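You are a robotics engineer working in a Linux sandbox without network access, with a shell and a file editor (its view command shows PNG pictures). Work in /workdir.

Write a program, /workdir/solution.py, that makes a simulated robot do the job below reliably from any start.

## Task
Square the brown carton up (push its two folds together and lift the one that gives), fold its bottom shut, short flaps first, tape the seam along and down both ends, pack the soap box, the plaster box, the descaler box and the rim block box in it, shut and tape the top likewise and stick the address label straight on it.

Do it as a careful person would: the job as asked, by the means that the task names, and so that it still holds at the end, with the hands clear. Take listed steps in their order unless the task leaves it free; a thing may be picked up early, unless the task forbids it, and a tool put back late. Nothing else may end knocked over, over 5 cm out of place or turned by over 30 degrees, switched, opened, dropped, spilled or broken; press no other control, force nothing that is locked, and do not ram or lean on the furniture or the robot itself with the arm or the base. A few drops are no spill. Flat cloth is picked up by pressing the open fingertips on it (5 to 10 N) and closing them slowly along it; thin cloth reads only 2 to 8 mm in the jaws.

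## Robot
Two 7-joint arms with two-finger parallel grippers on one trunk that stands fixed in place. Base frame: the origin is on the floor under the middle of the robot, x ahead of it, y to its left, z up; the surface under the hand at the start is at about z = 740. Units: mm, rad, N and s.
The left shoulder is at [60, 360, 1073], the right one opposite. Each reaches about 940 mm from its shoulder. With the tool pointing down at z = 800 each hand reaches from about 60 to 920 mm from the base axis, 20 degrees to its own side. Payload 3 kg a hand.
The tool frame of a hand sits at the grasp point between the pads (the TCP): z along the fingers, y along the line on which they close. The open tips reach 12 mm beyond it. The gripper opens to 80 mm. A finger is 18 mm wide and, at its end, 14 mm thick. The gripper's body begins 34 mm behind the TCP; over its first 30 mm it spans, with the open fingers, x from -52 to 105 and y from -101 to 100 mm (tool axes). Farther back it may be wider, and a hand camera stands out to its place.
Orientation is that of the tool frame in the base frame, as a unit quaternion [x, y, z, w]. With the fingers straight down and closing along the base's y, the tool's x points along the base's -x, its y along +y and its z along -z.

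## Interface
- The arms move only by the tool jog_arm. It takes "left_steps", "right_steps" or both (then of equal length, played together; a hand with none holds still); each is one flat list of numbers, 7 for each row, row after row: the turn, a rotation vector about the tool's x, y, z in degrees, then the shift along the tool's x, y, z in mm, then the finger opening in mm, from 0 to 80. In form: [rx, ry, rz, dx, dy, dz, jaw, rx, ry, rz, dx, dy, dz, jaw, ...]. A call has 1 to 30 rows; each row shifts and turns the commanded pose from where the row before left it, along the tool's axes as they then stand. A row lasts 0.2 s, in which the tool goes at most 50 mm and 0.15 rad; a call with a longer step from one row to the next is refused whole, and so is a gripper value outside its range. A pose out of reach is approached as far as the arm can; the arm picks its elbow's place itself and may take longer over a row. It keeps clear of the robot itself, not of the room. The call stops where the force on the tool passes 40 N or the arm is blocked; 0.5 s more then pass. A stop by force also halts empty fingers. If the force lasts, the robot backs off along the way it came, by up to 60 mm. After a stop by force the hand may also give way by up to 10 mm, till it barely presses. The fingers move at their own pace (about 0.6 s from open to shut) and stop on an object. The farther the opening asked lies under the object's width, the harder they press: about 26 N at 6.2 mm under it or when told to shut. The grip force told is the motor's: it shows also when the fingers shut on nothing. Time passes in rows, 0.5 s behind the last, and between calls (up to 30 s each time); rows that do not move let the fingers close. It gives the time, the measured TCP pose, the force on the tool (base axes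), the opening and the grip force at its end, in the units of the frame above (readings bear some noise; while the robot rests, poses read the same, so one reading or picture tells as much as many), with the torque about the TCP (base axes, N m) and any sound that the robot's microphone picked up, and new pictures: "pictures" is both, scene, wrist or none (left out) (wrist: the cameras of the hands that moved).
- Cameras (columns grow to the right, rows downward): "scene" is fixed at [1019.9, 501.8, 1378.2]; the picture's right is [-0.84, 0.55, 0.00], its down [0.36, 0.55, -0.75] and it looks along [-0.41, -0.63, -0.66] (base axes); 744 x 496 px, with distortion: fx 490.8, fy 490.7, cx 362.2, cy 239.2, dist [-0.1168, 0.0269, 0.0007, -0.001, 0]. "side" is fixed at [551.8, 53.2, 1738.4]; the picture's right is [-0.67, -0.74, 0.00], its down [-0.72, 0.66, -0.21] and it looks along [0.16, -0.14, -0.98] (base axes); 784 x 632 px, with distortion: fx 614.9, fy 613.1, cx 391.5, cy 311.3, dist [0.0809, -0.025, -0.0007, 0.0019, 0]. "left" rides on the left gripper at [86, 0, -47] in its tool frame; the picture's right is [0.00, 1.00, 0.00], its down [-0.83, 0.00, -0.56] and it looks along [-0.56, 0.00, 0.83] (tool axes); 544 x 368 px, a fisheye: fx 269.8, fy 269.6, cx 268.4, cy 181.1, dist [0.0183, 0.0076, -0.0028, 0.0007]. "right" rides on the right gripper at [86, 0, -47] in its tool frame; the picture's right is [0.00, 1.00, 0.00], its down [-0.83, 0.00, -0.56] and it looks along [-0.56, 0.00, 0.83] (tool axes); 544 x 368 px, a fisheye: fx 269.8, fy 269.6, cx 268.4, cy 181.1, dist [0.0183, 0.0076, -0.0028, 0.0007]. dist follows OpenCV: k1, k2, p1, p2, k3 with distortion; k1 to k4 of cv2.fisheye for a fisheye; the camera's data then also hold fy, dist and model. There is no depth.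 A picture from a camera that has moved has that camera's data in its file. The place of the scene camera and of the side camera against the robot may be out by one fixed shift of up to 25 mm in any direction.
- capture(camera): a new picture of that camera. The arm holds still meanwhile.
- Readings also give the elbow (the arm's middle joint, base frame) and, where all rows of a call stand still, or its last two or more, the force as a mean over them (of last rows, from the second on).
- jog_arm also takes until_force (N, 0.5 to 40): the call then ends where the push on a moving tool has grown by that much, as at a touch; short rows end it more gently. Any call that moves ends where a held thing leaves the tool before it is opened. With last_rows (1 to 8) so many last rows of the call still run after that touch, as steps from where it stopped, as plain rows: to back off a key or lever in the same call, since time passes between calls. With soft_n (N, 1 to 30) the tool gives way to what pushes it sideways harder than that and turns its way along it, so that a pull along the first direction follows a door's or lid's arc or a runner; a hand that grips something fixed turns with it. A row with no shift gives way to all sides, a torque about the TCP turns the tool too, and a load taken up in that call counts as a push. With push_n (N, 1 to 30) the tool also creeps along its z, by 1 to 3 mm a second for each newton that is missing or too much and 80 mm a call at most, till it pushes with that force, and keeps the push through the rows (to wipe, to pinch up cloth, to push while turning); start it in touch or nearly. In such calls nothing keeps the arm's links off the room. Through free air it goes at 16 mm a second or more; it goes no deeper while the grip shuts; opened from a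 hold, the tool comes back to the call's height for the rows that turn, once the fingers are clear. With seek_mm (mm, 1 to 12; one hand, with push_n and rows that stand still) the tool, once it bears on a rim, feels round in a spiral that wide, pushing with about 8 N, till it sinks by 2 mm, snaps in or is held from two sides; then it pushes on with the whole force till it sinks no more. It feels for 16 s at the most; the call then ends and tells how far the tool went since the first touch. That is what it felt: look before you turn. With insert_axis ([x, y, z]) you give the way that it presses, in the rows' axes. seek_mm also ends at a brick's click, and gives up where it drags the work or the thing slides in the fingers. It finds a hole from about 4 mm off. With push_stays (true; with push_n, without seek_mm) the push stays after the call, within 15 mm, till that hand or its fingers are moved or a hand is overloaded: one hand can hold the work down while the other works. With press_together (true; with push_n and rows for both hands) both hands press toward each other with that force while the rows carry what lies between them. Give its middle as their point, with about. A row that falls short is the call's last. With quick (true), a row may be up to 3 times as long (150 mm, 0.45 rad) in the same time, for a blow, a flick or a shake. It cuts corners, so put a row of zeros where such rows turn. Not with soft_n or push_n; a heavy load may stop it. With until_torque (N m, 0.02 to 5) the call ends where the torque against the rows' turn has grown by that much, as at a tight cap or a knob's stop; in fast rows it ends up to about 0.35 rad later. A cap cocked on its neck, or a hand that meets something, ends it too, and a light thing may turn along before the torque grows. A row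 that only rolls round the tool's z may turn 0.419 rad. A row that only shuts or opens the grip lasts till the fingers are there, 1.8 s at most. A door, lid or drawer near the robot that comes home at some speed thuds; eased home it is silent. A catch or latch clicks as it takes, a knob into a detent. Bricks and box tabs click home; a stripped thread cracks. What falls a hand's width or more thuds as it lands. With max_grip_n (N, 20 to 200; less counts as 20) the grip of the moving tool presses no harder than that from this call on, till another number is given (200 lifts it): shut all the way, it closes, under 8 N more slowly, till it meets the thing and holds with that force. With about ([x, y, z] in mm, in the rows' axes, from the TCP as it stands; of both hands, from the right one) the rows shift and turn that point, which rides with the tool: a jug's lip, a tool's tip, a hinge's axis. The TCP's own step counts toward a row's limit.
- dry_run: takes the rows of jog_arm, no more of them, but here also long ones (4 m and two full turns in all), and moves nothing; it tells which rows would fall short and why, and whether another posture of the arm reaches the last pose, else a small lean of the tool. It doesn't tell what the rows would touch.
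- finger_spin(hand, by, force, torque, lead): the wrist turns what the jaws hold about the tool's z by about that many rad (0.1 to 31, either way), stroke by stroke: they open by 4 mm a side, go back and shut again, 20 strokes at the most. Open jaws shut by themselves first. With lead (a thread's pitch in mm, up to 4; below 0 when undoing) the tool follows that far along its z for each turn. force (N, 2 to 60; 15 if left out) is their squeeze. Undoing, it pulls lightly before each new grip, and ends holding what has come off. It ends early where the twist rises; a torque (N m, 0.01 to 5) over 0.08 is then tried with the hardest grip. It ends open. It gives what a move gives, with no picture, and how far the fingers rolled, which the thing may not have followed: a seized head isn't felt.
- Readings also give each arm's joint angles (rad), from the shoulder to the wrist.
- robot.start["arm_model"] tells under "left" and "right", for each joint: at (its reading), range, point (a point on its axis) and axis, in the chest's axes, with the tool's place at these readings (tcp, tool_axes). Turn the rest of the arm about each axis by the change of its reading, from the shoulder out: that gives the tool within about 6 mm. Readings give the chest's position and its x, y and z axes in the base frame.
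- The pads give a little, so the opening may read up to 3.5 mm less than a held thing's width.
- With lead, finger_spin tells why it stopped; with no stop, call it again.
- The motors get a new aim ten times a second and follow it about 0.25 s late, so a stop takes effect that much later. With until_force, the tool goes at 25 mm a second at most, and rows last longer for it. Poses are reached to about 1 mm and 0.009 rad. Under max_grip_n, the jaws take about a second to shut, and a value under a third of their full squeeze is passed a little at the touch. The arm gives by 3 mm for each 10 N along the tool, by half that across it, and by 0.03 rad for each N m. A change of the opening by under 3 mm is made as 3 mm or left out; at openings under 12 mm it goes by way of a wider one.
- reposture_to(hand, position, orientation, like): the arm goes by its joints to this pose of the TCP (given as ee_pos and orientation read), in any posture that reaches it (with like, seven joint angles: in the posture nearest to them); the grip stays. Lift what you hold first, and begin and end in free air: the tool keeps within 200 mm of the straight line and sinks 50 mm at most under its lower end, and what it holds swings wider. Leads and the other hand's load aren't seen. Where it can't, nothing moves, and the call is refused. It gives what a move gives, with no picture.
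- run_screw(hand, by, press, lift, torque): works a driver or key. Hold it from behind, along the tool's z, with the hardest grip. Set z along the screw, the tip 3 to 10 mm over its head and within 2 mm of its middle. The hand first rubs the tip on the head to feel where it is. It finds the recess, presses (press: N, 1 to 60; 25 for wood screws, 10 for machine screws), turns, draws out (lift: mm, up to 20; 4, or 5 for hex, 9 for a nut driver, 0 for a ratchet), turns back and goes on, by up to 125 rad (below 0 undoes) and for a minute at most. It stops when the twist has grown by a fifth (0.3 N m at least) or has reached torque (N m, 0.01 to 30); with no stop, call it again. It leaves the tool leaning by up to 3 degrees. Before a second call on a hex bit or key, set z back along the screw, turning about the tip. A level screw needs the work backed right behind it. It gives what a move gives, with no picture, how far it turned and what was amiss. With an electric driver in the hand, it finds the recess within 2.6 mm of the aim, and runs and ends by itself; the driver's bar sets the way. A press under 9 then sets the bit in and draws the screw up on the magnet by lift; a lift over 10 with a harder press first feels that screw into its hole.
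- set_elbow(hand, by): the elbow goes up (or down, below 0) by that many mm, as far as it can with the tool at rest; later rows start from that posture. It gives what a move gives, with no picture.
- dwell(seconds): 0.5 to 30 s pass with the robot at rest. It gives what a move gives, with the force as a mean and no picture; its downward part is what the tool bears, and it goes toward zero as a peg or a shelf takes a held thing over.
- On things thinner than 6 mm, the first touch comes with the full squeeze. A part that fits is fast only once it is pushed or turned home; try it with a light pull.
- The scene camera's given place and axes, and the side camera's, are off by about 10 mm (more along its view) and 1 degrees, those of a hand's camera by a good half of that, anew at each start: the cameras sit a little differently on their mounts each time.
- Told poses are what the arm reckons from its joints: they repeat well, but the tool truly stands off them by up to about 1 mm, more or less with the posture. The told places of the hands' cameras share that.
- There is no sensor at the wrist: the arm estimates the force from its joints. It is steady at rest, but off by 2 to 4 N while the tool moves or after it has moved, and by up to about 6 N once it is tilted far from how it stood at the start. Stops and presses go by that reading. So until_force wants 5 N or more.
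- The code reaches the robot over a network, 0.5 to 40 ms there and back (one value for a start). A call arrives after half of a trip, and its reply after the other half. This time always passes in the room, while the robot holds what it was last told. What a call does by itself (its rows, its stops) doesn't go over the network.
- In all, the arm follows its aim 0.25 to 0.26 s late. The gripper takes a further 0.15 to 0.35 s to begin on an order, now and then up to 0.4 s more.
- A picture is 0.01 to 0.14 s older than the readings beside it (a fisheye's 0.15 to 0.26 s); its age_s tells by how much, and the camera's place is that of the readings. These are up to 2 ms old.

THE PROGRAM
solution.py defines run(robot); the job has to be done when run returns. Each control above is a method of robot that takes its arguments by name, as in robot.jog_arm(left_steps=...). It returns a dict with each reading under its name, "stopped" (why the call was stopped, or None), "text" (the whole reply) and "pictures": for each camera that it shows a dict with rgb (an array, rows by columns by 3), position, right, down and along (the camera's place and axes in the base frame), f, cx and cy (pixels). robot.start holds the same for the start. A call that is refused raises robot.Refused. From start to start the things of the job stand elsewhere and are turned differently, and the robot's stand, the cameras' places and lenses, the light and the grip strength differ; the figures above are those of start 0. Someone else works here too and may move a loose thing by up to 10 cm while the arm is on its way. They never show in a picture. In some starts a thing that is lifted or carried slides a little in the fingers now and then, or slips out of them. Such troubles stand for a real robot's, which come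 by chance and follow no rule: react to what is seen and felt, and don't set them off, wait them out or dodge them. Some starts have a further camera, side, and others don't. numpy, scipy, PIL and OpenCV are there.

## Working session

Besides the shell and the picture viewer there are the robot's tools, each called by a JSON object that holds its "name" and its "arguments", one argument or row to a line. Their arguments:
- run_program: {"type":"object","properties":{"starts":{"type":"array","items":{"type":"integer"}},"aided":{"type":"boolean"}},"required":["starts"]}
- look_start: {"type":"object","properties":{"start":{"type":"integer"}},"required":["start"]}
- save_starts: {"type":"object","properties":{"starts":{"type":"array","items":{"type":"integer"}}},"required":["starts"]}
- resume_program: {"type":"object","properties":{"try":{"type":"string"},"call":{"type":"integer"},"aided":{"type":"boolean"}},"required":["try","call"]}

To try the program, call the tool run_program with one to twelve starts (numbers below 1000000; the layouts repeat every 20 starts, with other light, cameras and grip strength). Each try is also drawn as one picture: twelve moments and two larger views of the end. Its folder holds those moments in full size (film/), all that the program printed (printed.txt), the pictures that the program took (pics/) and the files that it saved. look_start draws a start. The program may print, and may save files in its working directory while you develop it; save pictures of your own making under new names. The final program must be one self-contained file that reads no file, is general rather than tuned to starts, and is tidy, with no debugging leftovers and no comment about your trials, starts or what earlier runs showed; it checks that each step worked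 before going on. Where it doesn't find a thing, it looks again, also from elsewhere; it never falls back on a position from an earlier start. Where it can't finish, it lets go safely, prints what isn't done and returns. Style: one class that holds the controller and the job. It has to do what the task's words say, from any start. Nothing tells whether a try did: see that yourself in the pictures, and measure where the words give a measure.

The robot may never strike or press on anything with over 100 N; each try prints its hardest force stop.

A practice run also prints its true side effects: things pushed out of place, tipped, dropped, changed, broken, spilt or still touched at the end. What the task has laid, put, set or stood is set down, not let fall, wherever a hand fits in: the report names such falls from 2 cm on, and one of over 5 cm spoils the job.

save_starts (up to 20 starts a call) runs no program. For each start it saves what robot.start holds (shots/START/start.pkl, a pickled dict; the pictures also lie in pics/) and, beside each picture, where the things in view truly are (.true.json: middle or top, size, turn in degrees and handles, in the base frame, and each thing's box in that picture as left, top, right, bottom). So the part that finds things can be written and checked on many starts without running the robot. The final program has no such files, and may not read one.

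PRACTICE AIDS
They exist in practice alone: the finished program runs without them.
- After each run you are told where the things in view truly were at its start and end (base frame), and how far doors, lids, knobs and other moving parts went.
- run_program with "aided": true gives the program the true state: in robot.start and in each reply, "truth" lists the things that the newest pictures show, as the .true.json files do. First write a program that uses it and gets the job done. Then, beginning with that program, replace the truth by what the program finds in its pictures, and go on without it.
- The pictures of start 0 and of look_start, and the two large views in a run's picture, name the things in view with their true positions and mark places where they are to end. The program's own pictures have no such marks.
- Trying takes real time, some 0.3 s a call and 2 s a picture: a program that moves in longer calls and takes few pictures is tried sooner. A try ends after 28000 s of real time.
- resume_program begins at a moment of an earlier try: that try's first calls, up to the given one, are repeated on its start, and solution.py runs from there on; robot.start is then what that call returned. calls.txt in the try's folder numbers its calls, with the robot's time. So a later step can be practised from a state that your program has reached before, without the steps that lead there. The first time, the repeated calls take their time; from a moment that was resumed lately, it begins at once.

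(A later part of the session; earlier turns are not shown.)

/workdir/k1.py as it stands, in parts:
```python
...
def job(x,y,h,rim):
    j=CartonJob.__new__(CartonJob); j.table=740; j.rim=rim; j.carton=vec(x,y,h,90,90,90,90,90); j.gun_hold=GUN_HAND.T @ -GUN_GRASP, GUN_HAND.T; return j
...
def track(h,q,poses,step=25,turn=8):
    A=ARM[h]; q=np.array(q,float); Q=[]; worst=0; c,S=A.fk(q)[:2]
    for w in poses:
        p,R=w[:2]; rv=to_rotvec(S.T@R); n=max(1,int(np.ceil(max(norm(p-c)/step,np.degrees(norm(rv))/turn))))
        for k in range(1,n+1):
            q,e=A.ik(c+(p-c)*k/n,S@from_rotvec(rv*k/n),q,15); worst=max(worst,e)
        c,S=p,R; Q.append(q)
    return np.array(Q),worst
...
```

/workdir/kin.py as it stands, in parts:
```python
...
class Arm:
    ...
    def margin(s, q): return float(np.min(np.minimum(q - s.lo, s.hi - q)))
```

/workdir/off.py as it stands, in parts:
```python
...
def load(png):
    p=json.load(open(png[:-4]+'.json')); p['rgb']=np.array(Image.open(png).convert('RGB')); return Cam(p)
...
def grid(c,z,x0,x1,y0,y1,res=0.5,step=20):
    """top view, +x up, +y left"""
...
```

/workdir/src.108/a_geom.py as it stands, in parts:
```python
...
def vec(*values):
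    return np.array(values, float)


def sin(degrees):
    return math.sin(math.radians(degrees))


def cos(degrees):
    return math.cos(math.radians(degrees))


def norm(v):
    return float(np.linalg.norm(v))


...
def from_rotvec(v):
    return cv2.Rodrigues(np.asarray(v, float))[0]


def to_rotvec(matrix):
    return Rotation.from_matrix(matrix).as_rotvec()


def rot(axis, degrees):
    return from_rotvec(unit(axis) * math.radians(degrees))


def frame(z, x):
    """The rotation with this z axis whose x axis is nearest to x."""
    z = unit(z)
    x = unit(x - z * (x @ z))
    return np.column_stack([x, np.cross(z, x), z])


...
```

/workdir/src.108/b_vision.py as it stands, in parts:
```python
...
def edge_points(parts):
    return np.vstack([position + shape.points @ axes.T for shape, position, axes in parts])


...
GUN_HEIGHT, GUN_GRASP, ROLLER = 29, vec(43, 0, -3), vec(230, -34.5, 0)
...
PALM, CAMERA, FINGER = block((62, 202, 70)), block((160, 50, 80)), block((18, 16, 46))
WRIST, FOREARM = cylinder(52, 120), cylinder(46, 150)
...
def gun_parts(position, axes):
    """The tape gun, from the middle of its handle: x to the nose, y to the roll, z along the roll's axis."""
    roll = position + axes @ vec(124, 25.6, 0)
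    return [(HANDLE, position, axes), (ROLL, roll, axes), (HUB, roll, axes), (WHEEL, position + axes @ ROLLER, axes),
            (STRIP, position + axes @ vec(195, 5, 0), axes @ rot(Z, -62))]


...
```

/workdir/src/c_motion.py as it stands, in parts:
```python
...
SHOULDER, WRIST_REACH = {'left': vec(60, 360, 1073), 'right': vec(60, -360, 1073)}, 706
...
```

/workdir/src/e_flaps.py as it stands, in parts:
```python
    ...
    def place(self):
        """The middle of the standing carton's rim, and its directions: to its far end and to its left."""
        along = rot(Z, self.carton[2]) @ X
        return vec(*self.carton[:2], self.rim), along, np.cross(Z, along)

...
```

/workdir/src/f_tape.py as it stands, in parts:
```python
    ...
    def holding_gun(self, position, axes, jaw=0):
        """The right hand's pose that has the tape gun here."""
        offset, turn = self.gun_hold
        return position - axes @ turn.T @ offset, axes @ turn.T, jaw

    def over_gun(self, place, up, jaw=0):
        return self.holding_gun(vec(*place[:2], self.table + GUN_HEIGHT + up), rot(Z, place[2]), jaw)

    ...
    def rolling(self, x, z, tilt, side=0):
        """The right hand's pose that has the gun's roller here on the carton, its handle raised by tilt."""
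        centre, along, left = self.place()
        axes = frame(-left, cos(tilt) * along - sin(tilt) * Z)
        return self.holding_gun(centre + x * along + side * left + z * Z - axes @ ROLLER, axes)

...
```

```bash
cd /workdir; grep -n "stroke\|left_arm_room\|LEANING" src/*.py | cut -c1-170; cat src/d_square.py | head -80; sed -n 1,40p k3.py; sed -n 1,30p off.py
```

```text
src/c_motion.py:23:def left_arm_room(pose, others):
src/c_motion.py:56:LEANING = [rot(Z, way) @ rot(Y, -lean) @ rot(Z, spin - way) @ DOWN
src/c_motion.py:164:    def stroke(self, hand, pose, shifts):
src/f_tape.py:21:            self.stroke('right', pressing(top + 17 * way, rot(Z, place[2]) @ rot(Y, -20) @ DOWN),
src/g_pack.py:48:    def stroke_box(self, point, shifts, others):
src/g_pack.py:51:            return min(20, *(left_arm_room(moved(pose, shift), others) for shift in [0, *shifts]))
src/g_pack.py:53:        self.note('leaning', max(room(pressing(point, axes)) for axes in LEANING))
src/g_pack.py:54:        self.stroke('left', max((pressing(point, axes) for axes in LEANING), key=room), shifts)
src/g_pack.py:60:            if places[-1][0] < 630 or left_arm_room(self.over_box(places[-1], 0), others) < spare:
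src/g_pack.py:69:        self.stroke_box(vec(*box[:2], self.table + box[5]), [shift], others)
src/g_pack.py:78:        self.stroke_box(vec(*box[:2], self.table + box[5]) + (box[4] / 2 - 7) * way, tipping(way, box[5]), others)
src/g_pack.py:87:            self.note('room', name, left_arm_room(self.over_box(box, 0), others))
src/g_pack.py:90:            elif left_arm_room(self.over_box(box, 0), others) < 2:

    # ------------------------------------------------------------ squaring the carton up

    def find_flat(self):
        views = []
        for place in ((650, -290, self.table + 290, 0, -22), (660, -170, self.table + 270, -40, -12)):
            self.move(right=looking(*place))
            views += self.look('right')
        self.rest('right')
        guess = spot(views, 'brown', (LENGTH + WIDTH, HEIGHT + 2 * FLAP), self.table + 8, (480, 1020, -620, 100))
        if guess is None:
            raise RuntimeError('the flat carton is not to be seen')
        heading = guess[2] - 180
        wall = guess[:2] - WIDTH / 2 * (rot(Z, heading) @ X)[:2]
        self.lying, share = fit(lying_model(self.table), (*wall, heading, 2), (14, 14, 5, 0), views, 'brown')
        if share < 0.6:
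            raise RuntimeError('the carton does not lie flat')

    def confirm_flat(self):
        """From just above its folds: see that there is still card close inside all four of its edges."""
        views, axes = self.look(*HANDS), rot(Z, self.lying[2])
        run, side = np.tile(np.linspace(-1, 1, 21), (2, 1)), np.outer((-1, 1), np.ones(21))
        ring = np.stack([np.vstack([side, run]) * ((LENGTH + WIDTH) / 2 - 9) + WIDTH / 2,
                         np.vstack([run, side]) * (HEIGHT / 2 + FLAP - 9), np.full((4, 21), 8)], axis=-1)
        share, count = seen_share(views, [tint(view, 'brown') for view in views],
                                  vec(*self.lying[:2], self.table) + ring @ axes.T)
        if (share.sum(axis=1) < 0.7 * (count > 0).sum(axis=1)).any():
            raise RuntimeError('the flat carton is no longer there')

    def bring_flat(self):
        """Slide the flat carton, by its side edges, to where both hands reach its folds."""
        goal = vec(660, -176, -90)

        def grip(place, squeeze, height):
            along = rot(Z, place[2]) @ X
            away = np.cross(Z, along)
            wall = vec(place[0], place[1], self.table + height) - 93 * away
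            return (touching(wall - (117 - squeeze) * along, rot(away, 4) @ frame(-Z, -along), 50, -9),
                    touching(wall + (288 - squeeze) * along, rot(away, -14) @ frame(-Z, along), 50, -9))

        for _ in range(4):
            self.find_flat()
            if norm(self.lying[:2] - goal[:2]) < 7 and abs(self.lying[2] - goal[2]) < 2.5:
                return
            self.move(*grip(self.lying, -8, 90))
            self.move(*grip(self.lying, -8, 55))
            self.trim(*HANDS)
            self.confirm_flat()
            self.move(*grip(self.lying, -8, 2), step=10)
            self.move(*grip(self.lying, 4, 2), step=4)
            self.move_both([grip(self.lying[:3] + part * (goal - self.lying[:3]), 4, 2)
                            for part in (0.25, 0.5, 0.75, 1)], step=10, turn=1.5)
            self.move_both([grip(goal, -6, 3), grip(goal, -6, 130)], step=20)
            self.rest(*HANDS)
        raise RuntimeError('the flat carton does not slide into place')

    def move_both(self, pairs, **options):
        return self.move([pair[0] for pair in pairs], [pair[1] for pair in pairs], **options)

    def square_up(self):
        """Open the carton until it is square, take it between the hands and stand it up, bottom on top."""
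        self.bring_flat()
        along = rot(Z, self.lying[2]) @ X
        away = np.cross(Z, along)
        hinge = vec(*self.lying[:2], self.table + BOARD) + LENGTH / 2 * along

        def tips(side, point, lean, corner=-9):
            return touching(point, rot(away, side * lean) @ frame(-Z, side * along), 50, corner)

        def left(rise, lean, squeeze):
            return tips(-1, hinge + (LENGTH - squeeze) * (sin(rise) * Z - cos(rise) * along), lean)

        def right(rise, lean, squeeze, overlap=6):
            outward, under = cos(rise) * along + sin(rise) * Z, sin(rise) * along - cos(rise) * Z
            point = hinge + (WIDTH - squeeze) * outward
            point = point + rot(away, lean) @ (min(3, rise / 8) * along - overlap * Z)
            if rise > 30:
                point = point + under * max(0, BOARD - (point - hinge) @ under)
            return tips(1, point, lean)

from k2 import *
def handparts(pose):
    position, axes, jaw = pose
    places = ((PALM, (0, 0, -69)), (CAMERA, (28, 0, -74)), (WRIST, (0, 0, -170)),
              (FINGER, (0, jaw / 2 + 8, -11)), (FINGER, (0, -jaw / 2 - 8, -11)))
    return [(shape, position + axes @ offset, axes) for shape, offset in places]
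j=job(680,-183,-19,842); centre,along,left=j.place()
def pose(x, z, tilt, jaw=0):
    point = centre + x * along + 44 * left + (3 + z) * Z + min(jaw, 4) * (sin(tilt) * along + cos(tilt) * Z)
    return touching(point, frame(cos(tilt) * along - sin(tilt) * Z, left), jaw)
LP=[pose(-10,150,45),pose(-18,55,48),pose(-32,24,60),pose(-32,24,60,14),pose(-90,50,60,14)]
QL,e=track('left',home('left'),LP); print(e,QL)
cart=[(block((247,177,104)),centre-49*Z,rot(Z,-19))]
res=[]
for lean in (30,40,50,60):
  for pitch in (0,-8,-16):
    for spin in (-30,-15,0,15,30):
      for jaw in (50,80):
        axes=rot(left,pitch)@rot(Z,spin)@rot(along,lean)@frame(-Z,left)
        yv=axes[:,1]*np.sign(axes[:,1]@along)
        P=touching(centre+40*along+38*left+3*Z+(jaw/2+7)*yv,axes,jaw,-9)
        g=gap(handparts(P),handparts(LP[3])); gc=gap(handparts(P)[:3],cart)
        if g<0 or gc<3: continue
        Q,e=track('right',home('right'),[moved(P,80*Z-80*left),P])
        if e>1: continue
        c=between_arms(QL[3],Q[-1])
        res.append((min(g,c[0]),lean,pitch,spin,jaw,round(g),round(gc),c,round(ARM['right'].margin(Q[-1]),2),np.round(Q[-1],1)))
for r in sorted(res,key=lambda r:-r[0])[:25]: print(*r[1:])
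import json, glob, sys
from PIL import Image, ImageDraw
from mont import mont
for f in ('lib.py','cam.py','kin.py'): exec(open('/workdir/'+f).read())
np.set_printoptions(precision=2, suppress=True, linewidth=160)
def load(png):
    p=json.load(open(png[:-4]+'.json')); p['rgb']=np.array(Image.open(png).convert('RGB')); return Cam(p)
S8=pickle.load(open('/workdir/shots/8/start.pkl','rb'))
ARM={h:Arm(S8['arm_model'][h]) for h in ('left','right')}
def grid(c,z,x0,x1,y0,y1,res=0.5,step=20):
    """top view, +x up, +y left"""
    im=Image.fromarray(c.ortho(V(x1,y1,z),-Y,-X,int((y1-y0)/res),int((x1-x0)/res),res)); d=ImageDraw.Draw(im,'RGBA')
    for x in range(int(math.ceil(x0/step)*step),int(x1),step):
        d.line([(0,(x1-x)/res),(im.width,(x1-x)/res)],fill=(255,255,255,60)); d.text((0,(x1-x)/res),str(x),fill=(255,255,0))
    for y in range(int(math.ceil(y0/step)*step),int(y1),step):
        d.line([((y1-y)/res,0),((y1-y)/res,im.height)],fill=(255,255,255,60)); d.text(((y1-y)/res,14),str(y),fill=(255,255,0))
    return im
```

```bash
cd /workdir; cat src/e_flaps.py src/h_label.py; sed -n 80,152p src/d_square.py
```

```text
    # ------------------------------------------------------------ folding flaps

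    def place(self):
        """The middle of the standing carton's rim, and its directions: to its far end and to its left."""
        along = rot(Z, self.carton[2]) @ X
        return vec(*self.carton[:2], self.rim), along, np.cross(Z, along)

    def locate(self, views, drift=20, flaps=(8, 8, 8, 8), least=0.4):
        """Follow the standing carton, which is known within this drift and its flaps within these angles."""
        model = standing_model(self.rim, self.lower_flaps)
        span = (drift, drift, drift / 3, 2 if self.lower_flaps else drift / 3, *flaps)
        found, share = fit(model, self.carton, span, views, 'brown', [i for i in range(4, 8) if span[i] > 8])
        if share < least:
            raise RuntimeError('the carton is not where it should be')
        self.carton = found

    def review(self):
        """Look at the standing carton afresh, however far its flaps are folded."""
        self.move(looking(560, 0, self.rim + 200, -45), looking(560, -330, self.rim + 200, 45))
        views, model = self.look(*HANDS), standing_model(self.rim, self.lower_flaps)
        fits = [fit(model, (*self.carton[:4], *flaps), (35, 35, 12, 5, 12, 12, 12, 12), views, 'brown', range(4, 8))[0]
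                for flaps in FLAP_STAGES]
        self.carton = max(fits, key=lambda p: judge(model, p, views, 'brown')[0])
        self.locate(views, 8, (10, 10, 10, 10))
        self.rest(*HANDS)

    def misplacement(self):
        """The way from the carton to where the tape gun reaches both of its ends: along it, across it and round."""
        return (WORK_PLACE - self.carton[:3]) @ rot(Z, self.carton[2])

    def straighten(self):
        """Slide the standing carton sideways and round, between both hands, into line with the work place."""
        def clamp(place, depth, up=0):
            along, left, _ = rot(Z, place[2]).T
            point = vec(*place[:2], self.rim - 28 + up) - 55 * along
            return [touching(point + side * (WIDTH / 2 + BOARD - depth) * left,
                             rot(along, -52 * side) @ frame(-Z, side * left), 80, -9) for side in (1, -1)]

        if norm(self.misplacement()[1:] / (13, 4)) < 1:
            return
        start, goal = self.carton[:3].copy(), WORK_PLACE - self.misplacement()[0] * rot(Z, WORK_PLACE[2]) @ X
        self.rest(*HANDS)
        self.move_both([clamp(start, -50, 170), clamp(start, -35, 40)])
        self.trim(*HANDS)
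        self.move(*clamp(start, -10), step=15)
        self.move(*clamp(start, 7), step=3)
        self.move_both([clamp(start + part * (goal - start), 7) for part in (0.5, 1)], step=6, turn=1.5)
        self.move(*clamp(goal, -10), step=5)
        self.move_both([clamp(goal, -35, 40), clamp(goal, -50, 170)], step=25)
        self.carton[:3] = goal
        self.rest(*HANDS)
        self.review()
        if norm(self.misplacement()[1:] / (13, 4)) > 1.4:
            raise RuntimeError('the carton does not slide into place')

    def fold_short_flaps(self):
        """Bend both short flaps far in, each with the inner finger of one hand, so that they stay down."""
        def pose(end, inward, up):
            centre, along, left = self.place()
            lean, jaw = rot(left, -12), 80 if end < 0 else 66
            point = centre + end * (LENGTH / 2 - inward) * along + (up - 4) * Z + end * (jaw / 2 + 14) * lean @ along
            return touching(point + 32 * end * left, rot(along, 6 * end) @ lean @ frame(-Z, -end * left), jaw)

        def bending(angle):
            if angle <= 90:
                return 46 * sin(angle) - BOARD * cos(angle), 50 * cos(angle) + BOARD * sin(angle)
            lever = 32 - 0.16 * (angle - 90)
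            return lever + 14, (lever * cos(angle) + BOARD) / sin(angle) - 0.15 * (angle - 90)

        centre, along, left = self.place()
        self.move((centre + 180 * left - 60 * along + 170 * Z, rot(along, -40) @ frame(-Z, left - along), 80),
                  (centre - 180 * left + 60 * along + 170 * Z, rot(along, 40) @ frame(-Z, -along), 80))
        self.repose('right', RIGHT_ELBOW_OUT)
        self.locate(self.look(*HANDS), 30)
        self.taped = False
        self.move(pose(-1, -20, 125), pose(1, -14, 104))
        self.trim(*HANDS)
        self.locate(self.look(*HANDS), 6)
        self.move(pose(-1, -20, 55), pose(1, -14, 55), step=15)
        self.move_both([(pose(-1, *bending(angle)), pose(1, *bending(angle)))
                        for angle in (10, 30, 60, 90, 110, 120, 134)], step=8)
        self.move_both([(pose(-1, 39, 6), pose(1, 39, 6)), (pose(-1, 20, 45), pose(1, 20, 45)),
                        (pose(-1, -10, 125), pose(1, 0, 104))], step=12)
        self.carton[[5, 7]] = 62
        self.locate(self.look(*HANDS), 15, (8, 15, 8, 15))
        if self.carton[[5, 7]].min() < 55:
            raise RuntimeError('a short flap springs back too far')

    def fold_long_flaps(self):
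        """While the right hand keeps the short flaps down, fold the long ones over them by their edges."""
        def pose(side, inward, up, lean, offset, overlap=0):
            centre, along, left = self.place()
            axes = rot(along, -side * lean) @ frame(-Z, left)
            point = centre + offset * along + side * (WIDTH / 2 - inward) * left + up * Z + overlap * axes[:, 2]
            return touching(point, axes, 80, 9 * side)

        def on_edge(side, angle, press):
            return pose(side, 85 * sin(angle) - BOARD * cos(angle), 85 * cos(angle) + BOARD * sin(angle) - press,
                        np.interp(angle, (15, 80), (90, 58)), -145, 16)

        def keeper(shift, up, jaw=80, sideways=-4):
            centre, along, left = self.place()
            point = centre + shift * along + sideways * left + up * Z
            return touching(point, rot(along, 30) @ frame(-Z, left), jaw, -9)

        def bend(hand, side, first, last):
            self.move(**{hand: [on_edge(side, angle, 4) for angle in np.linspace(first, last, 6)]}, step=5)

        def land(hand, side):
            angle = self.carton[5 + side] if self.carton[5 + side] > 12 else 0
            self.move(**{hand: on_edge(side, angle, -18)}, step=20)
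            self.trim(hand)
            self.move(**{hand: on_edge(side, angle, -2)}, step=5)
            self.move(**{hand: on_edge(side, angle, 4)}, step=2)
            return angle

        centre, along, left = self.place()
        self.move([pose(1, -70, 170, 30, -125), pose(1, -110, 110, 60, -125)])
        if self.carton[6] < 30:
            self.move(right=[(centre - 40 * left + 190 * Z, rot(along, 15) @ frame(-Z, -along), 80),
                             keeper(0, 170, 80, 5)])
            self.locate(self.look(*HANDS), 6, (4, 10, 4, 10))
            self.move(right=[keeper(0, 130, 80, 5), keeper(0, 70)], step=25)
            self.trim('right')
            self.move(right=[keeper(*point) for point in riding_flaps(LENGTH / 2, self.carton[[7, 5]], -8)], step=8)
            self.carton[[5, 7]] = 91
            self.locate(self.look(*HANDS), 15, (6, 0, 6, 0))
            self.move(pose(1, -50, 125, 80, -135))
            bend('left', 1, land('left', 1), 45)
            out = self.aim['right'][1][:, 2]
            self.move(right=[moved(self.aim['right'], -30 * out), moved(self.aim['right'], -120 * out),
                             pose(-1, -30, 130, 70, -100), on_edge(-1, 0, -25)], step=15)
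            bend('left', 1, 52, 86)
            self.move([on_edge(1, angle, 0) for angle in (70, 55, 40)]
                      + [on_edge(1, 30, -50), pose(1, -80, 130, 50, -125)], step=12)
            self.carton[5:] = 88, 40, 88
        else:
            self.move(right=[pose(-1, -60, 170, 45, -100), on_edge(-1, 0, -25)], step=25)
        self.locate(self.look(*HANDS), 12, (6, 6, 12, 6))
        bend('right', -1, land('right', -1), 45)
        bend('right', -1, 52, 86)
        self.move(right=[on_edge(-1, angle, 0) for angle in (70, 55, 40)] + [on_edge(-1, 30, -60)], step=12)
        self.move(right=[pose(-1, -60, 170, 45, -100)])
        self.rest(*HANDS)
        self.review()
        if self.carton[[4, 6]].min() < 28:
            raise RuntimeError('a long flap springs back too far')

    # ------------------------------------------------------------ the label

    def peel_label(self):
        """Pinch the label's free end from the front and peel it off its feeder."""
        def pose(forward, up, jaw):
            out = rot(Z, self.label[2]) @ X
            point = vec(*self.label[:2], self.table + FEEDER_HEIGHT + up) + (forward + PINCH - LABEL[0] / 2) * out
            return touching(point, frame(out - Z, np.cross(Z, out)), jaw)

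        self.look_round('label')
        self.move([pose(-60, 160, 40), pose(-45, 30, 40)])
        self.trim('left')
        close, share = fit(level_model(LABEL, self.table + FEEDER_HEIGHT), self.label, (8, 8, 3), self.look('left'),
                           'white')
        if share < 0.5 or norm(close - self.label) > 6:
            raise RuntimeError('the label is no longer there')
        self.move([pose(-40, 0, 40), pose(0, 0, 40)], step=10, max_grip_n=200)
        self.move([pose(0, 0, 0)] * 2 + [pose(2, 6, 0), pose(3, 10, 0)] + [pose(3, 10, 0)] * 3)
        self.move([pose(4, 20, 0), pose(12, 45, 0), pose(28, 78, 0), pose(22, 115, 0)], step=5)
        self.move(pose(-60, 170, 0), step=15)
        if judge(level_model(LABEL, self.table + FEEDER_HEIGHT), close, self.look('left'), 'white')[1] > 0.4:
            raise RuntimeError('the label stays on its feeder')

    def lay_label(self):
        """Let the label's hanging end down on the left flap, hold it there, lay the rest and press it on."""
        def pose(x, z, tilt, jaw=0):
            point = centre + x * along + 44 * left + (3 + z) * Z + min(jaw, 4) * (sin(tilt) * along + cos(tilt) * Z)
            return touching(point, frame(cos(tilt) * along - sin(tilt) * Z, left), jaw)

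        def finger(x, up, side=38):
            axes = rot(left, -4) @ rot(Z, 20) @ rot(along, 38) @ frame(-Z, left)
            return touching(centre + x * along + side * left + (3 + up) * Z + 47 * axes[:, 1], axes, 80, -9)

        centre, along, left = self.place()
        self.move([pose(-10, 150, 45), pose(0, 110, 45)], [finger(60, 150, -150), finger(60, 50, -70)], step=15)
        self.trim(*HANDS)
        self.move([pose(*point) for point in ((0, 95, 45), (-2, 80, 45), (-8, 70, 45), (-18, 55, 48), (-27, 38, 52))],
                  step=4)
        self.move(right=[finger(50, 20, -20), finger(44, 12)], step=10)
        self.move(right=[finger(44, -4)] * 4, step=4)
        self.move([pose(-30, 24, 60)] + [pose(-30, 24, 60, 14)] * 4, step=4)
        self.move([pose(x, z, 60, 14) for x, z in ((-38, 20), (-50, 20), (-70, 22), (-90, 50))], step=4)
        self.move([pose(-110, 130, 60, 14)])
        self.rest('left')
        for x in (0, -38):
            self.move(right=[moved(self.aim['right'], 20 * Z), finger(x, 15)], step=10)
            self.move(right=[finger(x, -4)] * 4, step=4)
            self.note('dab', self.force('right'))
        self.move(right=[finger(-38, 25), finger(0, 120, -100)], step=15)
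        self.rest('right')
        self.move((centre - 40 * along + 44 * left + 110 * Z, rot(left, -25) @ frame(-Z, left), 80))
        found, share = fit(level_model(LABEL, self.rim + 3), (*(centre + 44 * left)[:2], self.carton[2]),
                           (20, 20, 8), self.look('left'), 'white')
        self.rest('left')
        if share < 0.7 or abs(found[2] - self.carton[2]) > 5:
            raise RuntimeError('the label is not flat and straight')

        # Feel the table beside the folds, push the folds together and lift the right one.
        beside = moved(left(0, 5, -9), -BOARD * Z), moved(right(1.9, -5, -9), -3.1 * Z)
        self.move_both([[moved(pose, height * Z) for pose in beside] for height in (90, 55)])
        self.trim(*HANDS)
        self.confirm_flat()
        self.move(*[moved(pose, 6 * Z) for pose in beside], step=8)
        for depth in (3, 5, 7):
            self.move(*[moved(pose, -depth * Z) for pose in beside], step=1)
            self.note('touch', [(self.pose(h)[0][2] - pose[0][2], self.force(h)[2]) for h, pose in zip(HANDS, beside)])
            if min(self.force(hand)[2] for hand in HANDS) > 6:
                break
        self.move(moved(left(0, 5, -9), -Z), right(1.9, -5, -9), step=3)
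        self.note('beside', [(self.pose(h)[0][2] - pose[0][2], self.force(h)[2]) for h, pose in zip(HANDS, beside)])
        self.move(moved(left(0, 5, 11), -Z), right(1.9, -5, 11), step=5)
        self.move([moved(left(0, 5, squeeze), -Z) for squeeze in (11, 11, 10, 3)],
                  [right(6, -4, 11), right(12, 2, 11), right(22, 10, 9), right(36, 15, 2)], step=8)
        views = self.look(*HANDS)
        shut, opened = (judge(lying_model(self.table), np.r_[self.lying[:3], corner], views, 'brown')[0]
                        for corner in (2, 35))
        self.note('pop', shut, opened)
        if opened < shut:
            self.move(moved(left(0, 5, -9), 100 * Z), right(40, 15, -30))
            raise RuntimeError('the folds did not give')

        # Raise the left fold until the carton stands on a short wall, then push it square.
        stages = (12, 42, 17), (25, 48, 19), (38, 54, 22), (52, 58, 28), (64, 62, 35)
        self.move_both([(left(rise, min(45, 7 + 0.8 * rise), 1), right(other, lean, 1, 8))
                        for rise, other, lean in stages], step=10)
        self.move_both([(left(64, left_lean, 0), right(rise, lean, 1, 6 if rise > 5 else 4))
                        for left_lean, rise, lean in ((55, 45, 32), (68, 28, 27), (80, 12, 22), (90, 4, 20))], step=12)
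        middle = hinge + WIDTH / 2 * along + 155 * Z

        def pusher(depth, up=0):
            return tips(-1, middle - (88.5 - depth) * along + up * Z, 90, 0)

        def plate(depth, up=0):
            return touching(middle + (88.5 - depth) * along + up * Z, frame(-along, -away), 80)

        def slant(corner):
            return cos(corner) / sin(corner)

        self.move([pusher(-103, 35), pusher(-164 * slant(63))], step=10)
        self.move(right=[tips(1, hinge + 188 * along + 25 * Z, 25), tips(1, hinge + 192 * along + 110 * Z, 50),
                         plate(-8, 35), plate(101 * slant(63) - 5)], step=15)
        self.move_both([(pusher(-164 * slant(corner)), plate(101 * slant(corner) - 3)) for corner in (70, 80, 90)],
                       step=10)
        self.move(pusher(5), plate(5), step=3)
        if (self.force('right') - self.force('left')) @ along < 8:
            raise RuntimeError('the carton is not between the hands')

        def carry(point, turned, roll=0):
            tip = point - 83.5 * turned @ along - 9 * sin(roll) * turned @ along
            position, axes, jaw = plate(5)
            return (touching(tip, rot(Z, roll) @ turned @ pusher(5)[1], 50),
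                    (point + turned @ (position - middle), turned @ axes, jaw))

        heading, roll = -20, 14
        swing = heading - 90 - self.lying[2]
        start = middle + 30 * Z
        goal = vec(686, -175, self.table + FLAP + HEIGHT / 2 - 1) + 35 * rot(Z, heading) @ X
        self.move_both([carry(start + part * (goal + 62 * Z - start),
                              rot(Z, part * (swing + roll)) @ rot(-along, 90 * part)) for part in np.linspace(0, 1, 7)],
                       step=15, turn=6)
        self.move_both([carry(goal + (62 - 52 * part) * Z, rot(Z, swing + roll * (1 - part)) @ rot(-along, 90),
                              roll * part) for part in (1 / 3, 2 / 3, 1)], step=10)
        holding = carry(goal, rot(Z, swing) @ rot(-along, 90), roll)
        self.move(*holding, step=4)
        out = rot(Z, heading) @ Y
        self.move(moved(holding[0], 15 * out), moved(holding[1], -15 * out), step=5)
        self.move(moved(holding[0], 30 * out + 150 * Z), moved(holding[1], -30 * out + 150 * Z))
        self.rim, self.lower_flaps = self.table + FLAP + HEIGHT - 0.5, 0
        self.carton = vec(691, -177, heading, 90, 0, 0, 0, 0)
```

```bash
cd /workdir; cat k1.py | head -60; cat k2.py | head -40; ls shots shots/8 shots/8/pics 2>/dev/null | head -40; python3 - <<'EOF'
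from off import *
import glob
f=glob.glob('start0/pics/*side.png')[0]
c=load(f); grid(c,740,400,1300,-1100,600,res=1.6,step=100).save('v/a.png')
EOF
```

```text
import pickle, numpy as np, cv2, math
src=''.join(open(f'/workdir/src/{f}.py').read() for f in ('a_geom','b_vision','c_motion','d_square','e_flaps','f_tape','g_pack','h_label','z_run'))
exec(src); V=vec; exec(open('/workdir/kin.py').read())
np.set_printoptions(precision=2, suppress=True, linewidth=160)
S8=pickle.load(open('/workdir/shots/8/start.pkl','rb')); ARM={h:Arm(S8['arm_model'][h]) for h in HANDS}
def job(x,y,h,rim):
    j=CartonJob.__new__(CartonJob); j.table=740; j.rim=rim; j.carton=vec(x,y,h,90,90,90,90,90); j.gun_hold=GUN_HAND.T @ -GUN_GRASP, GUN_HAND.T; return j
def manifold(A,p,R,q0,n=60,step=0.08):
    q,e=A.ik(p,R,q0,100,margin=-0.6); out=[q]
    for sgn in (1,-1):
        q=out[0] if sgn==1 else first; first=q.copy(); last=None
        for k in range(n):
            c,S,P,Ax=A.fk(q); J=np.vstack([np.cross(Ax,c-P).T/300,Ax.T]); nv=np.linalg.svd(J)[2][-1]
            if last is None: nv*=sgn*np.sign(nv[0])
            elif nv@last<0: nv=-nv
            last=nv; q,e=A.ik(p,R,q+step*nv,10,margin=-0.6)
            if e>1: break
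            out.append(q) if sgn==1 else out.insert(0,q)
    return np.array(out)
def track(h,q,poses,step=25,turn=8):
    A=ARM[h]; q=np.array(q,float); Q=[]; worst=0; c,S=A.fk(q)[:2]
    for w in poses:
        p,R=w[:2]; rv=to_rotvec(S.T@R); n=max(1,int(np.ceil(max(norm(p-c)/step,np.degrees(norm(rv))/turn))))
        for k in range(1,n+1):
            q,e=A.ik(c+(p-c)*k/n,S@from_rotvec(rv*k/n),q,15); worst=max(worst,e)
        c,S=p,R; Q.append(q)
    return np.array(Q),worst
def home(h): return ARM[h].ik(HOME[h]+740*Z,DOWN,POSTURE[h],100)[0]
from k1 import *
exec(open('/workdir/plan.py').read().split('def sols')[0].split('\n',2)[2])
def between_arms(ql,qr): return clear('left',ql,{},spheres('right',qr))
if __name__=='__main__':
    L,R_=ARM['left'],ARM['right']
    ql=V(0.7,0.641,0.161,1.728,-0.346,0.611,-0.803); qr=V(0.197,0.78,0.04,1.428,-0.195,0.761,-0.894)
    print(between_arms(ql,qr), L.fk(ql)[0], L.fk(ql)[2][3:], R_.fk(qr)[2][3:])
    def pose(j,end, inward, up, side=0):
        centre, along, left = j.place()
        lean, jaw = rot(left, -12), 80 if end < 0 else 66
        point = centre + end * (LENGTH / 2 - inward) * along + (up - 4) * Z + end * (jaw / 2 + 14) * lean @ along
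        return touching(point, rot(along,-side)@lean @ frame(-Z, -end * left), jaw, 26)
    for rim,c in ((842,(675,-180,-18)),(926,(691,-177,-20))):
        j=job(*c,rim)
        for inward,up in ((38,27.5),(46,3.5),(39,-26)):
          for side in (0,):
            ML=manifold(L,*pose(j,-1,inward,up,side)[:2],ql,14); MR=manifold(R_,*pose(j,1,inward,up)[:2],qr,14)
            print(rim,inward,up,side)
            for a in ML[2::4]:
                print('  L q1 %.2f q3 %.2f:'%(a[0],a[2]),' '.join('%.1f/%.1f:%d%s'%(b[0],b[2],*(lambda r:(r[0],r[1][:2]+r[1].split('-')[1][1:3]))(between_arms(a,b))) for b in MR[2::4]))
shots:
0
1
10
11
12
13
14
15
16
17
18
19
2
3
4
5
6
7
8
9

shots/8:
pics
start.pkl

shots/8/pics:
000_left.json
000_left.png
000_left.true.json
000_right.json
000_right.png
000_right.true.json
000_scene.json
000_scene.png
000_scene.true.json
000_side.json
000_side.png
000_side.true.json
```

View /workdir/v/a.png

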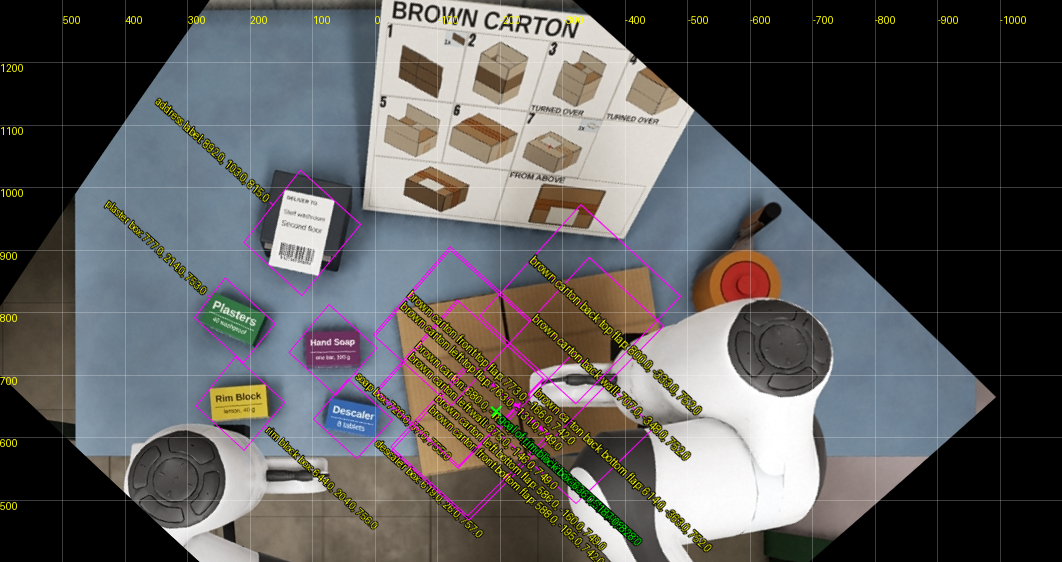

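```bash
cd /workdir; cat > k6.py <<'EOF'
from k2 import *
def handparts(pose):
    position, axes, jaw = pose
    places = ((PALM, (0, 0, -69)), (CAMERA, (28, 0, -74)), (WRIST, (0, 0, -170)),
              (FINGER, (0, jaw / 2 + 8, -11)), (FINGER, (0, -jaw / 2 - 8, -11)))
    return [(shape, position + axes @ offset, axes) for shape, offset in places]
A=ARM['right']
for rim in (928,842):
  j=job(680,-183,-19,rim); centre,along,left=j.place()
  for end in ((650,-580),(680,-560),(660,-540)):
    flat,up=rot(Z,10),frame(-left,cos(80)*along-sin(80)*Z); tw=to_rotvec(flat.T@up); P=[j.over_gun(vec(700,-617,10),0)]
    for part in np.linspace(0,1,6):
        axes=flat@from_rotvec(part*tw); low=edge_points(gun_parts(0*Z,axes))[:,2].min()
        xy=vec(700,-617)+part*(vec(*end)-(700,-617))
        P.append(j.holding_gun(vec(*xy,740+50-low),axes))
    P+=[j.rolling(60,90,80,-270),j.rolling(100,110,80,-130),j.rolling(140,95,80)]
    Q,e=track('right',vec(-0.6,0.9,0.3,1.6,-0.1,0.4,-0.5),P)
    print(rim,end,'err',round(e,1))
    for p,q in zip(P,Q):
        off,turn=j.gun_hold
        print('  ',np.round(p[0]),'roller',np.round(p[0]+p[1]@(off+turn@ROLLER)),'handlow',round(edge_points(handparts(p))[:,2].min()-740),'reach',round(norm(A.fk(q)[2][5]-SHOULDER['right'])),np.round(q,1),round(A.margin(q),2))
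EOF
python3 k6.py
```

```text
928 (650, -580) err 0.0
   [ 742. -610.  766.] roller [ 932. -611.  769.] handlow 12 reach 608 [-0.6  0.9  0.3  1.6 -0.1  0.4 -0.5] 0.8
   [ 742. -610.  812.] roller [ 932. -611.  815.] handlow 58 reach 601 [-0.6  0.8  0.3  1.6 -0.1  0.5 -0.5] 0.9
   [ 732. -612.  860.] roller [ 910. -662.  817.] handlow 104 reach 633 [-0.7  0.8  0.3  1.5  0.1  0.9 -0.3] 0.91
   [ 716. -612.  912.] roller [ 861. -689.  816.] handlow 147 reach 660 [-0.7  0.8  0.3  1.3  0.3  1.3 -0.1] 0.89
   [ 698. -606.  957.] roller [ 795. -683.  813.] handlow 174 reach 665 [-0.8  0.8  0.4  1.3  0.5  1.5  0.2] 0.9
   [ 678. -595.  985.] roller [ 722. -646.  807.] handlow 197 reach 641 [-0.9  0.8  0.4  1.4  0.7  1.5  0.5] 0.97
   [ 658. -580.  992.] roller [ 656. -582.  802.] handlow 208 reach 593 [-1.   0.6  0.4  1.7  1.   1.5  0.7] 1.08
   [ 651. -455. 1208.] roller [ 649. -458. 1018.] handlow 424 reach 554 [-1.   0.2  0.6  1.9  1.2  1.5  1. ] 1.1
   [ 735. -336. 1228.] roller [ 732. -338. 1038.] handlow 444 reach 587 [-0.8  0.3  0.7  1.7  1.2  1.2  1.1] 0.97
   [ 815. -226. 1213.] roller [ 812. -229. 1023.] handlow 429 reach 636 [-0.5  0.5  0.7  1.4  1.1  1.   1.2] 0.86
928 (680, -560) err 0.0
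   [ 742. -610.  766.] roller [ 932. -611.  769.] handlow 12 reach 608 [-0.6  0.9  0.3  1.6 -0.1  0.4 -0.5] 0.8
   [ 742. -610.  812.] roller [ 932. -611.  815.] handlow 58 reach 601 [-0.6  0.8  0.3  1.6 -0.1  0.5 -0.5] 0.9
   [ 738. -608.  860.] roller [ 916. -658.  817.] handlow 104 reach 637 [-0.7  0.8  0.3  1.4  0.1  0.9 -0.3] 0.9
   [ 728. -604.  912.] roller [ 873. -681.  816.] handlow 147 reach 666 [-0.7  0.9  0.4  1.2  0.3  1.3 -0. ] 0.87
   [ 716. -594.  957.] roller [ 813. -671.  813.] handlow 174 reach 673 [-0.8  0.9  0.4  1.2  0.5  1.5  0.3] 0.86
   [ 702. -579.  985.] roller [ 746. -630.  807.] handlow 197 reach 650 [-0.9  0.8  0.4  1.4  0.7  1.5  0.5] 0.93
   [ 688. -560.  992.] roller [ 686. -562.  802.] handlow 208 reach 604 [-1.   0.7  0.5  1.6  1.   1.4  0.7] 1.04
   [ 651. -455. 1208.] roller [ 649. -458. 1018.] handlow 424 reach 554 [-1.   0.2  0.6  1.9  1.2  1.5  1. ] 1.1
   [ 735. -336. 1228.] roller [ 732. -338. 1038.] handlow 444 reach 587 [-0.8  0.3  0.7  1.7  1.2  1.2  1.1] 0.97
   [ 815. -226. 1213.] roller [ 812. -229. 1023.] handlow 429 reach 636 [-0.5  0.5  0.7  1.4  1.1  1.   1.2] 0.85
928 (660, -540) err 0.0
   [ 742. -610.  766.] roller [ 932. -611.  769.] handlow 12 reach 608 [-0.6  0.9  0.3  1.6 -0.1  0.4 -0.5] 0.8
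   [ 742. -610.  812.] roller [ 932. -611.  815.] handlow 58 reach 601 [-0.6  0.8  0.3  1.6 -0.1  0.5 -0.5] 0.9
   [ 734. -604.  860.] roller [ 912. -654.  817.] handlow 104 reach 631 [-0.7  0.8  0.3  1.5  0.1  0.9 -0.3] 0.92
   [ 720. -596.  912.] roller [ 865. -673.  816.] handlow 147 reach 655 [-0.7  0.8  0.4  1.3  0.3  1.3 -0.1] 0.91
   [ 704. -582.  957.] roller [ 801. -659.  813.] handlow 174 reach 657 [-0.8  0.8  0.4  1.3  0.5  1.5  0.2] 0.93
   [ 686. -563.  985.] roller [ 730. -614.  807.] handlow 197 reach 629 [-0.9  0.7  0.4  1.5  0.7  1.5  0.5] 1.01
   [ 668. -540.  992.] roller [ 666. -542.  802.] handlow 208 reach 578 [-1.   0.6  0.5  1.7  1.   1.4  0.7] 1.12
   [ 651. -455. 1208.] roller [ 649. -458. 1018.] handlow 424 reach 554 [-1.   0.2  0.6  1.9  1.2  1.5  1. ] 1.1
   [ 735. -336. 1228.] roller [ 732. -338. 1038.] handlow 444 reach 587 [-0.8  0.3  0.7  1.7  1.2  1.2  1.1] 0.97
   [ 815. -226. 1213.] roller [ 812. -229. 1023.] handlow 429 reach 636 [-0.5  0.5  0.7  1.4  1.1  1.   1.2] 0.85
842 (650, -580) err 0.0
   [ 742. -610.  766.] roller [ 932. -611.  769.] handlow 12 reach 608 [-0.6  0.9  0.3  1.6 -0.1  0.4 -0.5] 0.8
   [ 742. -610.  812.] roller [ 932. -611.  815.] handlow 58 reach 601 [-0.6  0.8  0.3  1.6 -0.1  0.5 -0.5] 0.9
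   [ 732. -612.  860.] roller [ 910. -662.  817.] handlow 104 reach 633 [-0.7  0.8  0.3  1.5  0.1  0.9 -0.3] 0.91
   [ 716. -612.  912.] roller [ 861. -689.  816.] handlow 147 reach 660 [-0.7  0.8  0.3  1.3  0.3  1.3 -0.1] 0.89
   [ 698. -606.  957.] roller [ 795. -683.  813.] handlow 174 reach 665 [-0.8  0.8  0.4  1.3  0.5  1.5  0.2] 0.9
   [ 678. -595.  985.] roller [ 722. -646.  807.] handlow 197 reach 641 [-0.9  0.8  0.4  1.4  0.7  1.5  0.5] 0.97
   [ 658. -580.  992.] roller [ 656. -582.  802.] handlow 208 reach 593 [-1.   0.6  0.4  1.7  1.   1.5  0.7] 1.08
   [ 651. -455. 1122.] roller [ 649. -458.  932.] handlow 338 reach 534 [-1.   0.2  0.5  1.9  1.2  1.4  0.8] 1.09
   [ 735. -336. 1142.] roller [ 732. -338.  952.] handlow 358 reach 567 [-0.8  0.4  0.6  1.8  1.2  1.2  0.9] 1.13
   [ 815. -226. 1127.] roller [ 812. -229.  937.] handlow 343 reach 621 [-0.5  0.6  0.7  1.5  1.2  0.9  1.1] 1.03
842 (680, -560) err 0.0
   [ 742. -610.  766.] roller [ 932. -611.  769.] handlow 12 reach 608 [-0.6  0.9  0.3  1.6 -0.1  0.4 -0.5] 0.8
   [ 742. -610.  812.] roller [ 932. -611.  815.] handlow 58 reach 601 [-0.6  0.8  0.3  1.6 -0.1  0.5 -0.5] 0.9
   [ 738. -608.  860.] roller [ 916. -658.  817.] handlow 104 reach 637 [-0.7  0.8  0.3  1.4  0.1  0.9 -0.3] 0.9
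   [ 728. -604.  912.] roller [ 873. -681.  816.] handlow 147 reach 666 [-0.7  0.9  0.4  1.2  0.3  1.3 -0. ] 0.87
   [ 716. -594.  957.] roller [ 813. -671.  813.] handlow 174 reach 673 [-0.8  0.9  0.4  1.2  0.5  1.5  0.3] 0.86
   [ 702. -579.  985.] roller [ 746. -630.  807.] handlow 197 reach 650 [-0.9  0.8  0.4  1.4  0.7  1.5  0.5] 0.93
   [ 688. -560.  992.] roller [ 686. -562.  802.] handlow 208 reach 604 [-1.   0.7  0.5  1.6  1.   1.4  0.7] 1.04
   [ 651. -455. 1122.] roller [ 649. -458.  932.] handlow 338 reach 534 [-1.   0.3  0.6  1.9  1.2  1.4  0.8] 1.09
   [ 735. -336. 1142.] roller [ 732. -338.  952.] handlow 358 reach 567 [-0.8  0.4  0.7  1.8  1.2  1.2  0.9] 1.13
   [ 815. -226. 1127.] roller [ 812. -229.  937.] handlow 343 reach 621 [-0.5  0.6  0.7  1.5  1.2  0.9  1.1] 1.02
842 (660, -540) err 0.0
   [ 742. -610.  766.] roller [ 932. -611.  769.] handlow 12 reach 608 [-0.6  0.9  0.3  1.6 -0.1  0.4 -0.5] 0.8
   [ 742. -610.  812.] roller [ 932. -611.  815.] handlow 58 reach 601 [-0.6  0.8  0.3  1.6 -0.1  0.5 -0.5] 0.9
   [ 734. -604.  860.] roller [ 912. -654.  817.] handlow 104 reach 631 [-0.7  0.8  0.3  1.5  0.1  0.9 -0.3] 0.92
   [ 720. -596.  912.] roller [ 865. -673.  816.] handlow 147 reach 655 [-0.7  0.8  0.4  1.3  0.3  1.3 -0.1] 0.91
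   [ 704. -582.  957.] roller [ 801. -659.  813.] handlow 174 reach 657 [-0.8  0.8  0.4  1.3  0.5  1.5  0.2] 0.93
   [ 686. -563.  985.] roller [ 730. -614.  807.] handlow 197 reach 629 [-0.9  0.7  0.4  1.5  0.7  1.5  0.5] 1.01
   [ 668. -540.  992.] roller [ 666. -542.  802.] handlow 208 reach 578 [-1.   0.6  0.5  1.7  1.   1.4  0.7] 1.12
   [ 651. -455. 1122.] roller [ 649. -458.  932.] handlow 338 reach 534 [-1.   0.2  0.6  1.9  1.2  1.4  0.8] 1.09
   [ 735. -336. 1142.] roller [ 732. -338.  952.] handlow 358 reach 567 [-0.8  0.4  0.7  1.8  1.2  1.2  0.9] 1.13
   [ 815. -226. 1127.] roller [ 812. -229.  937.] handlow 343 reach 621 [-0.5  0.6  0.7  1.5  1.2  0.9  1.1] 1.03
```

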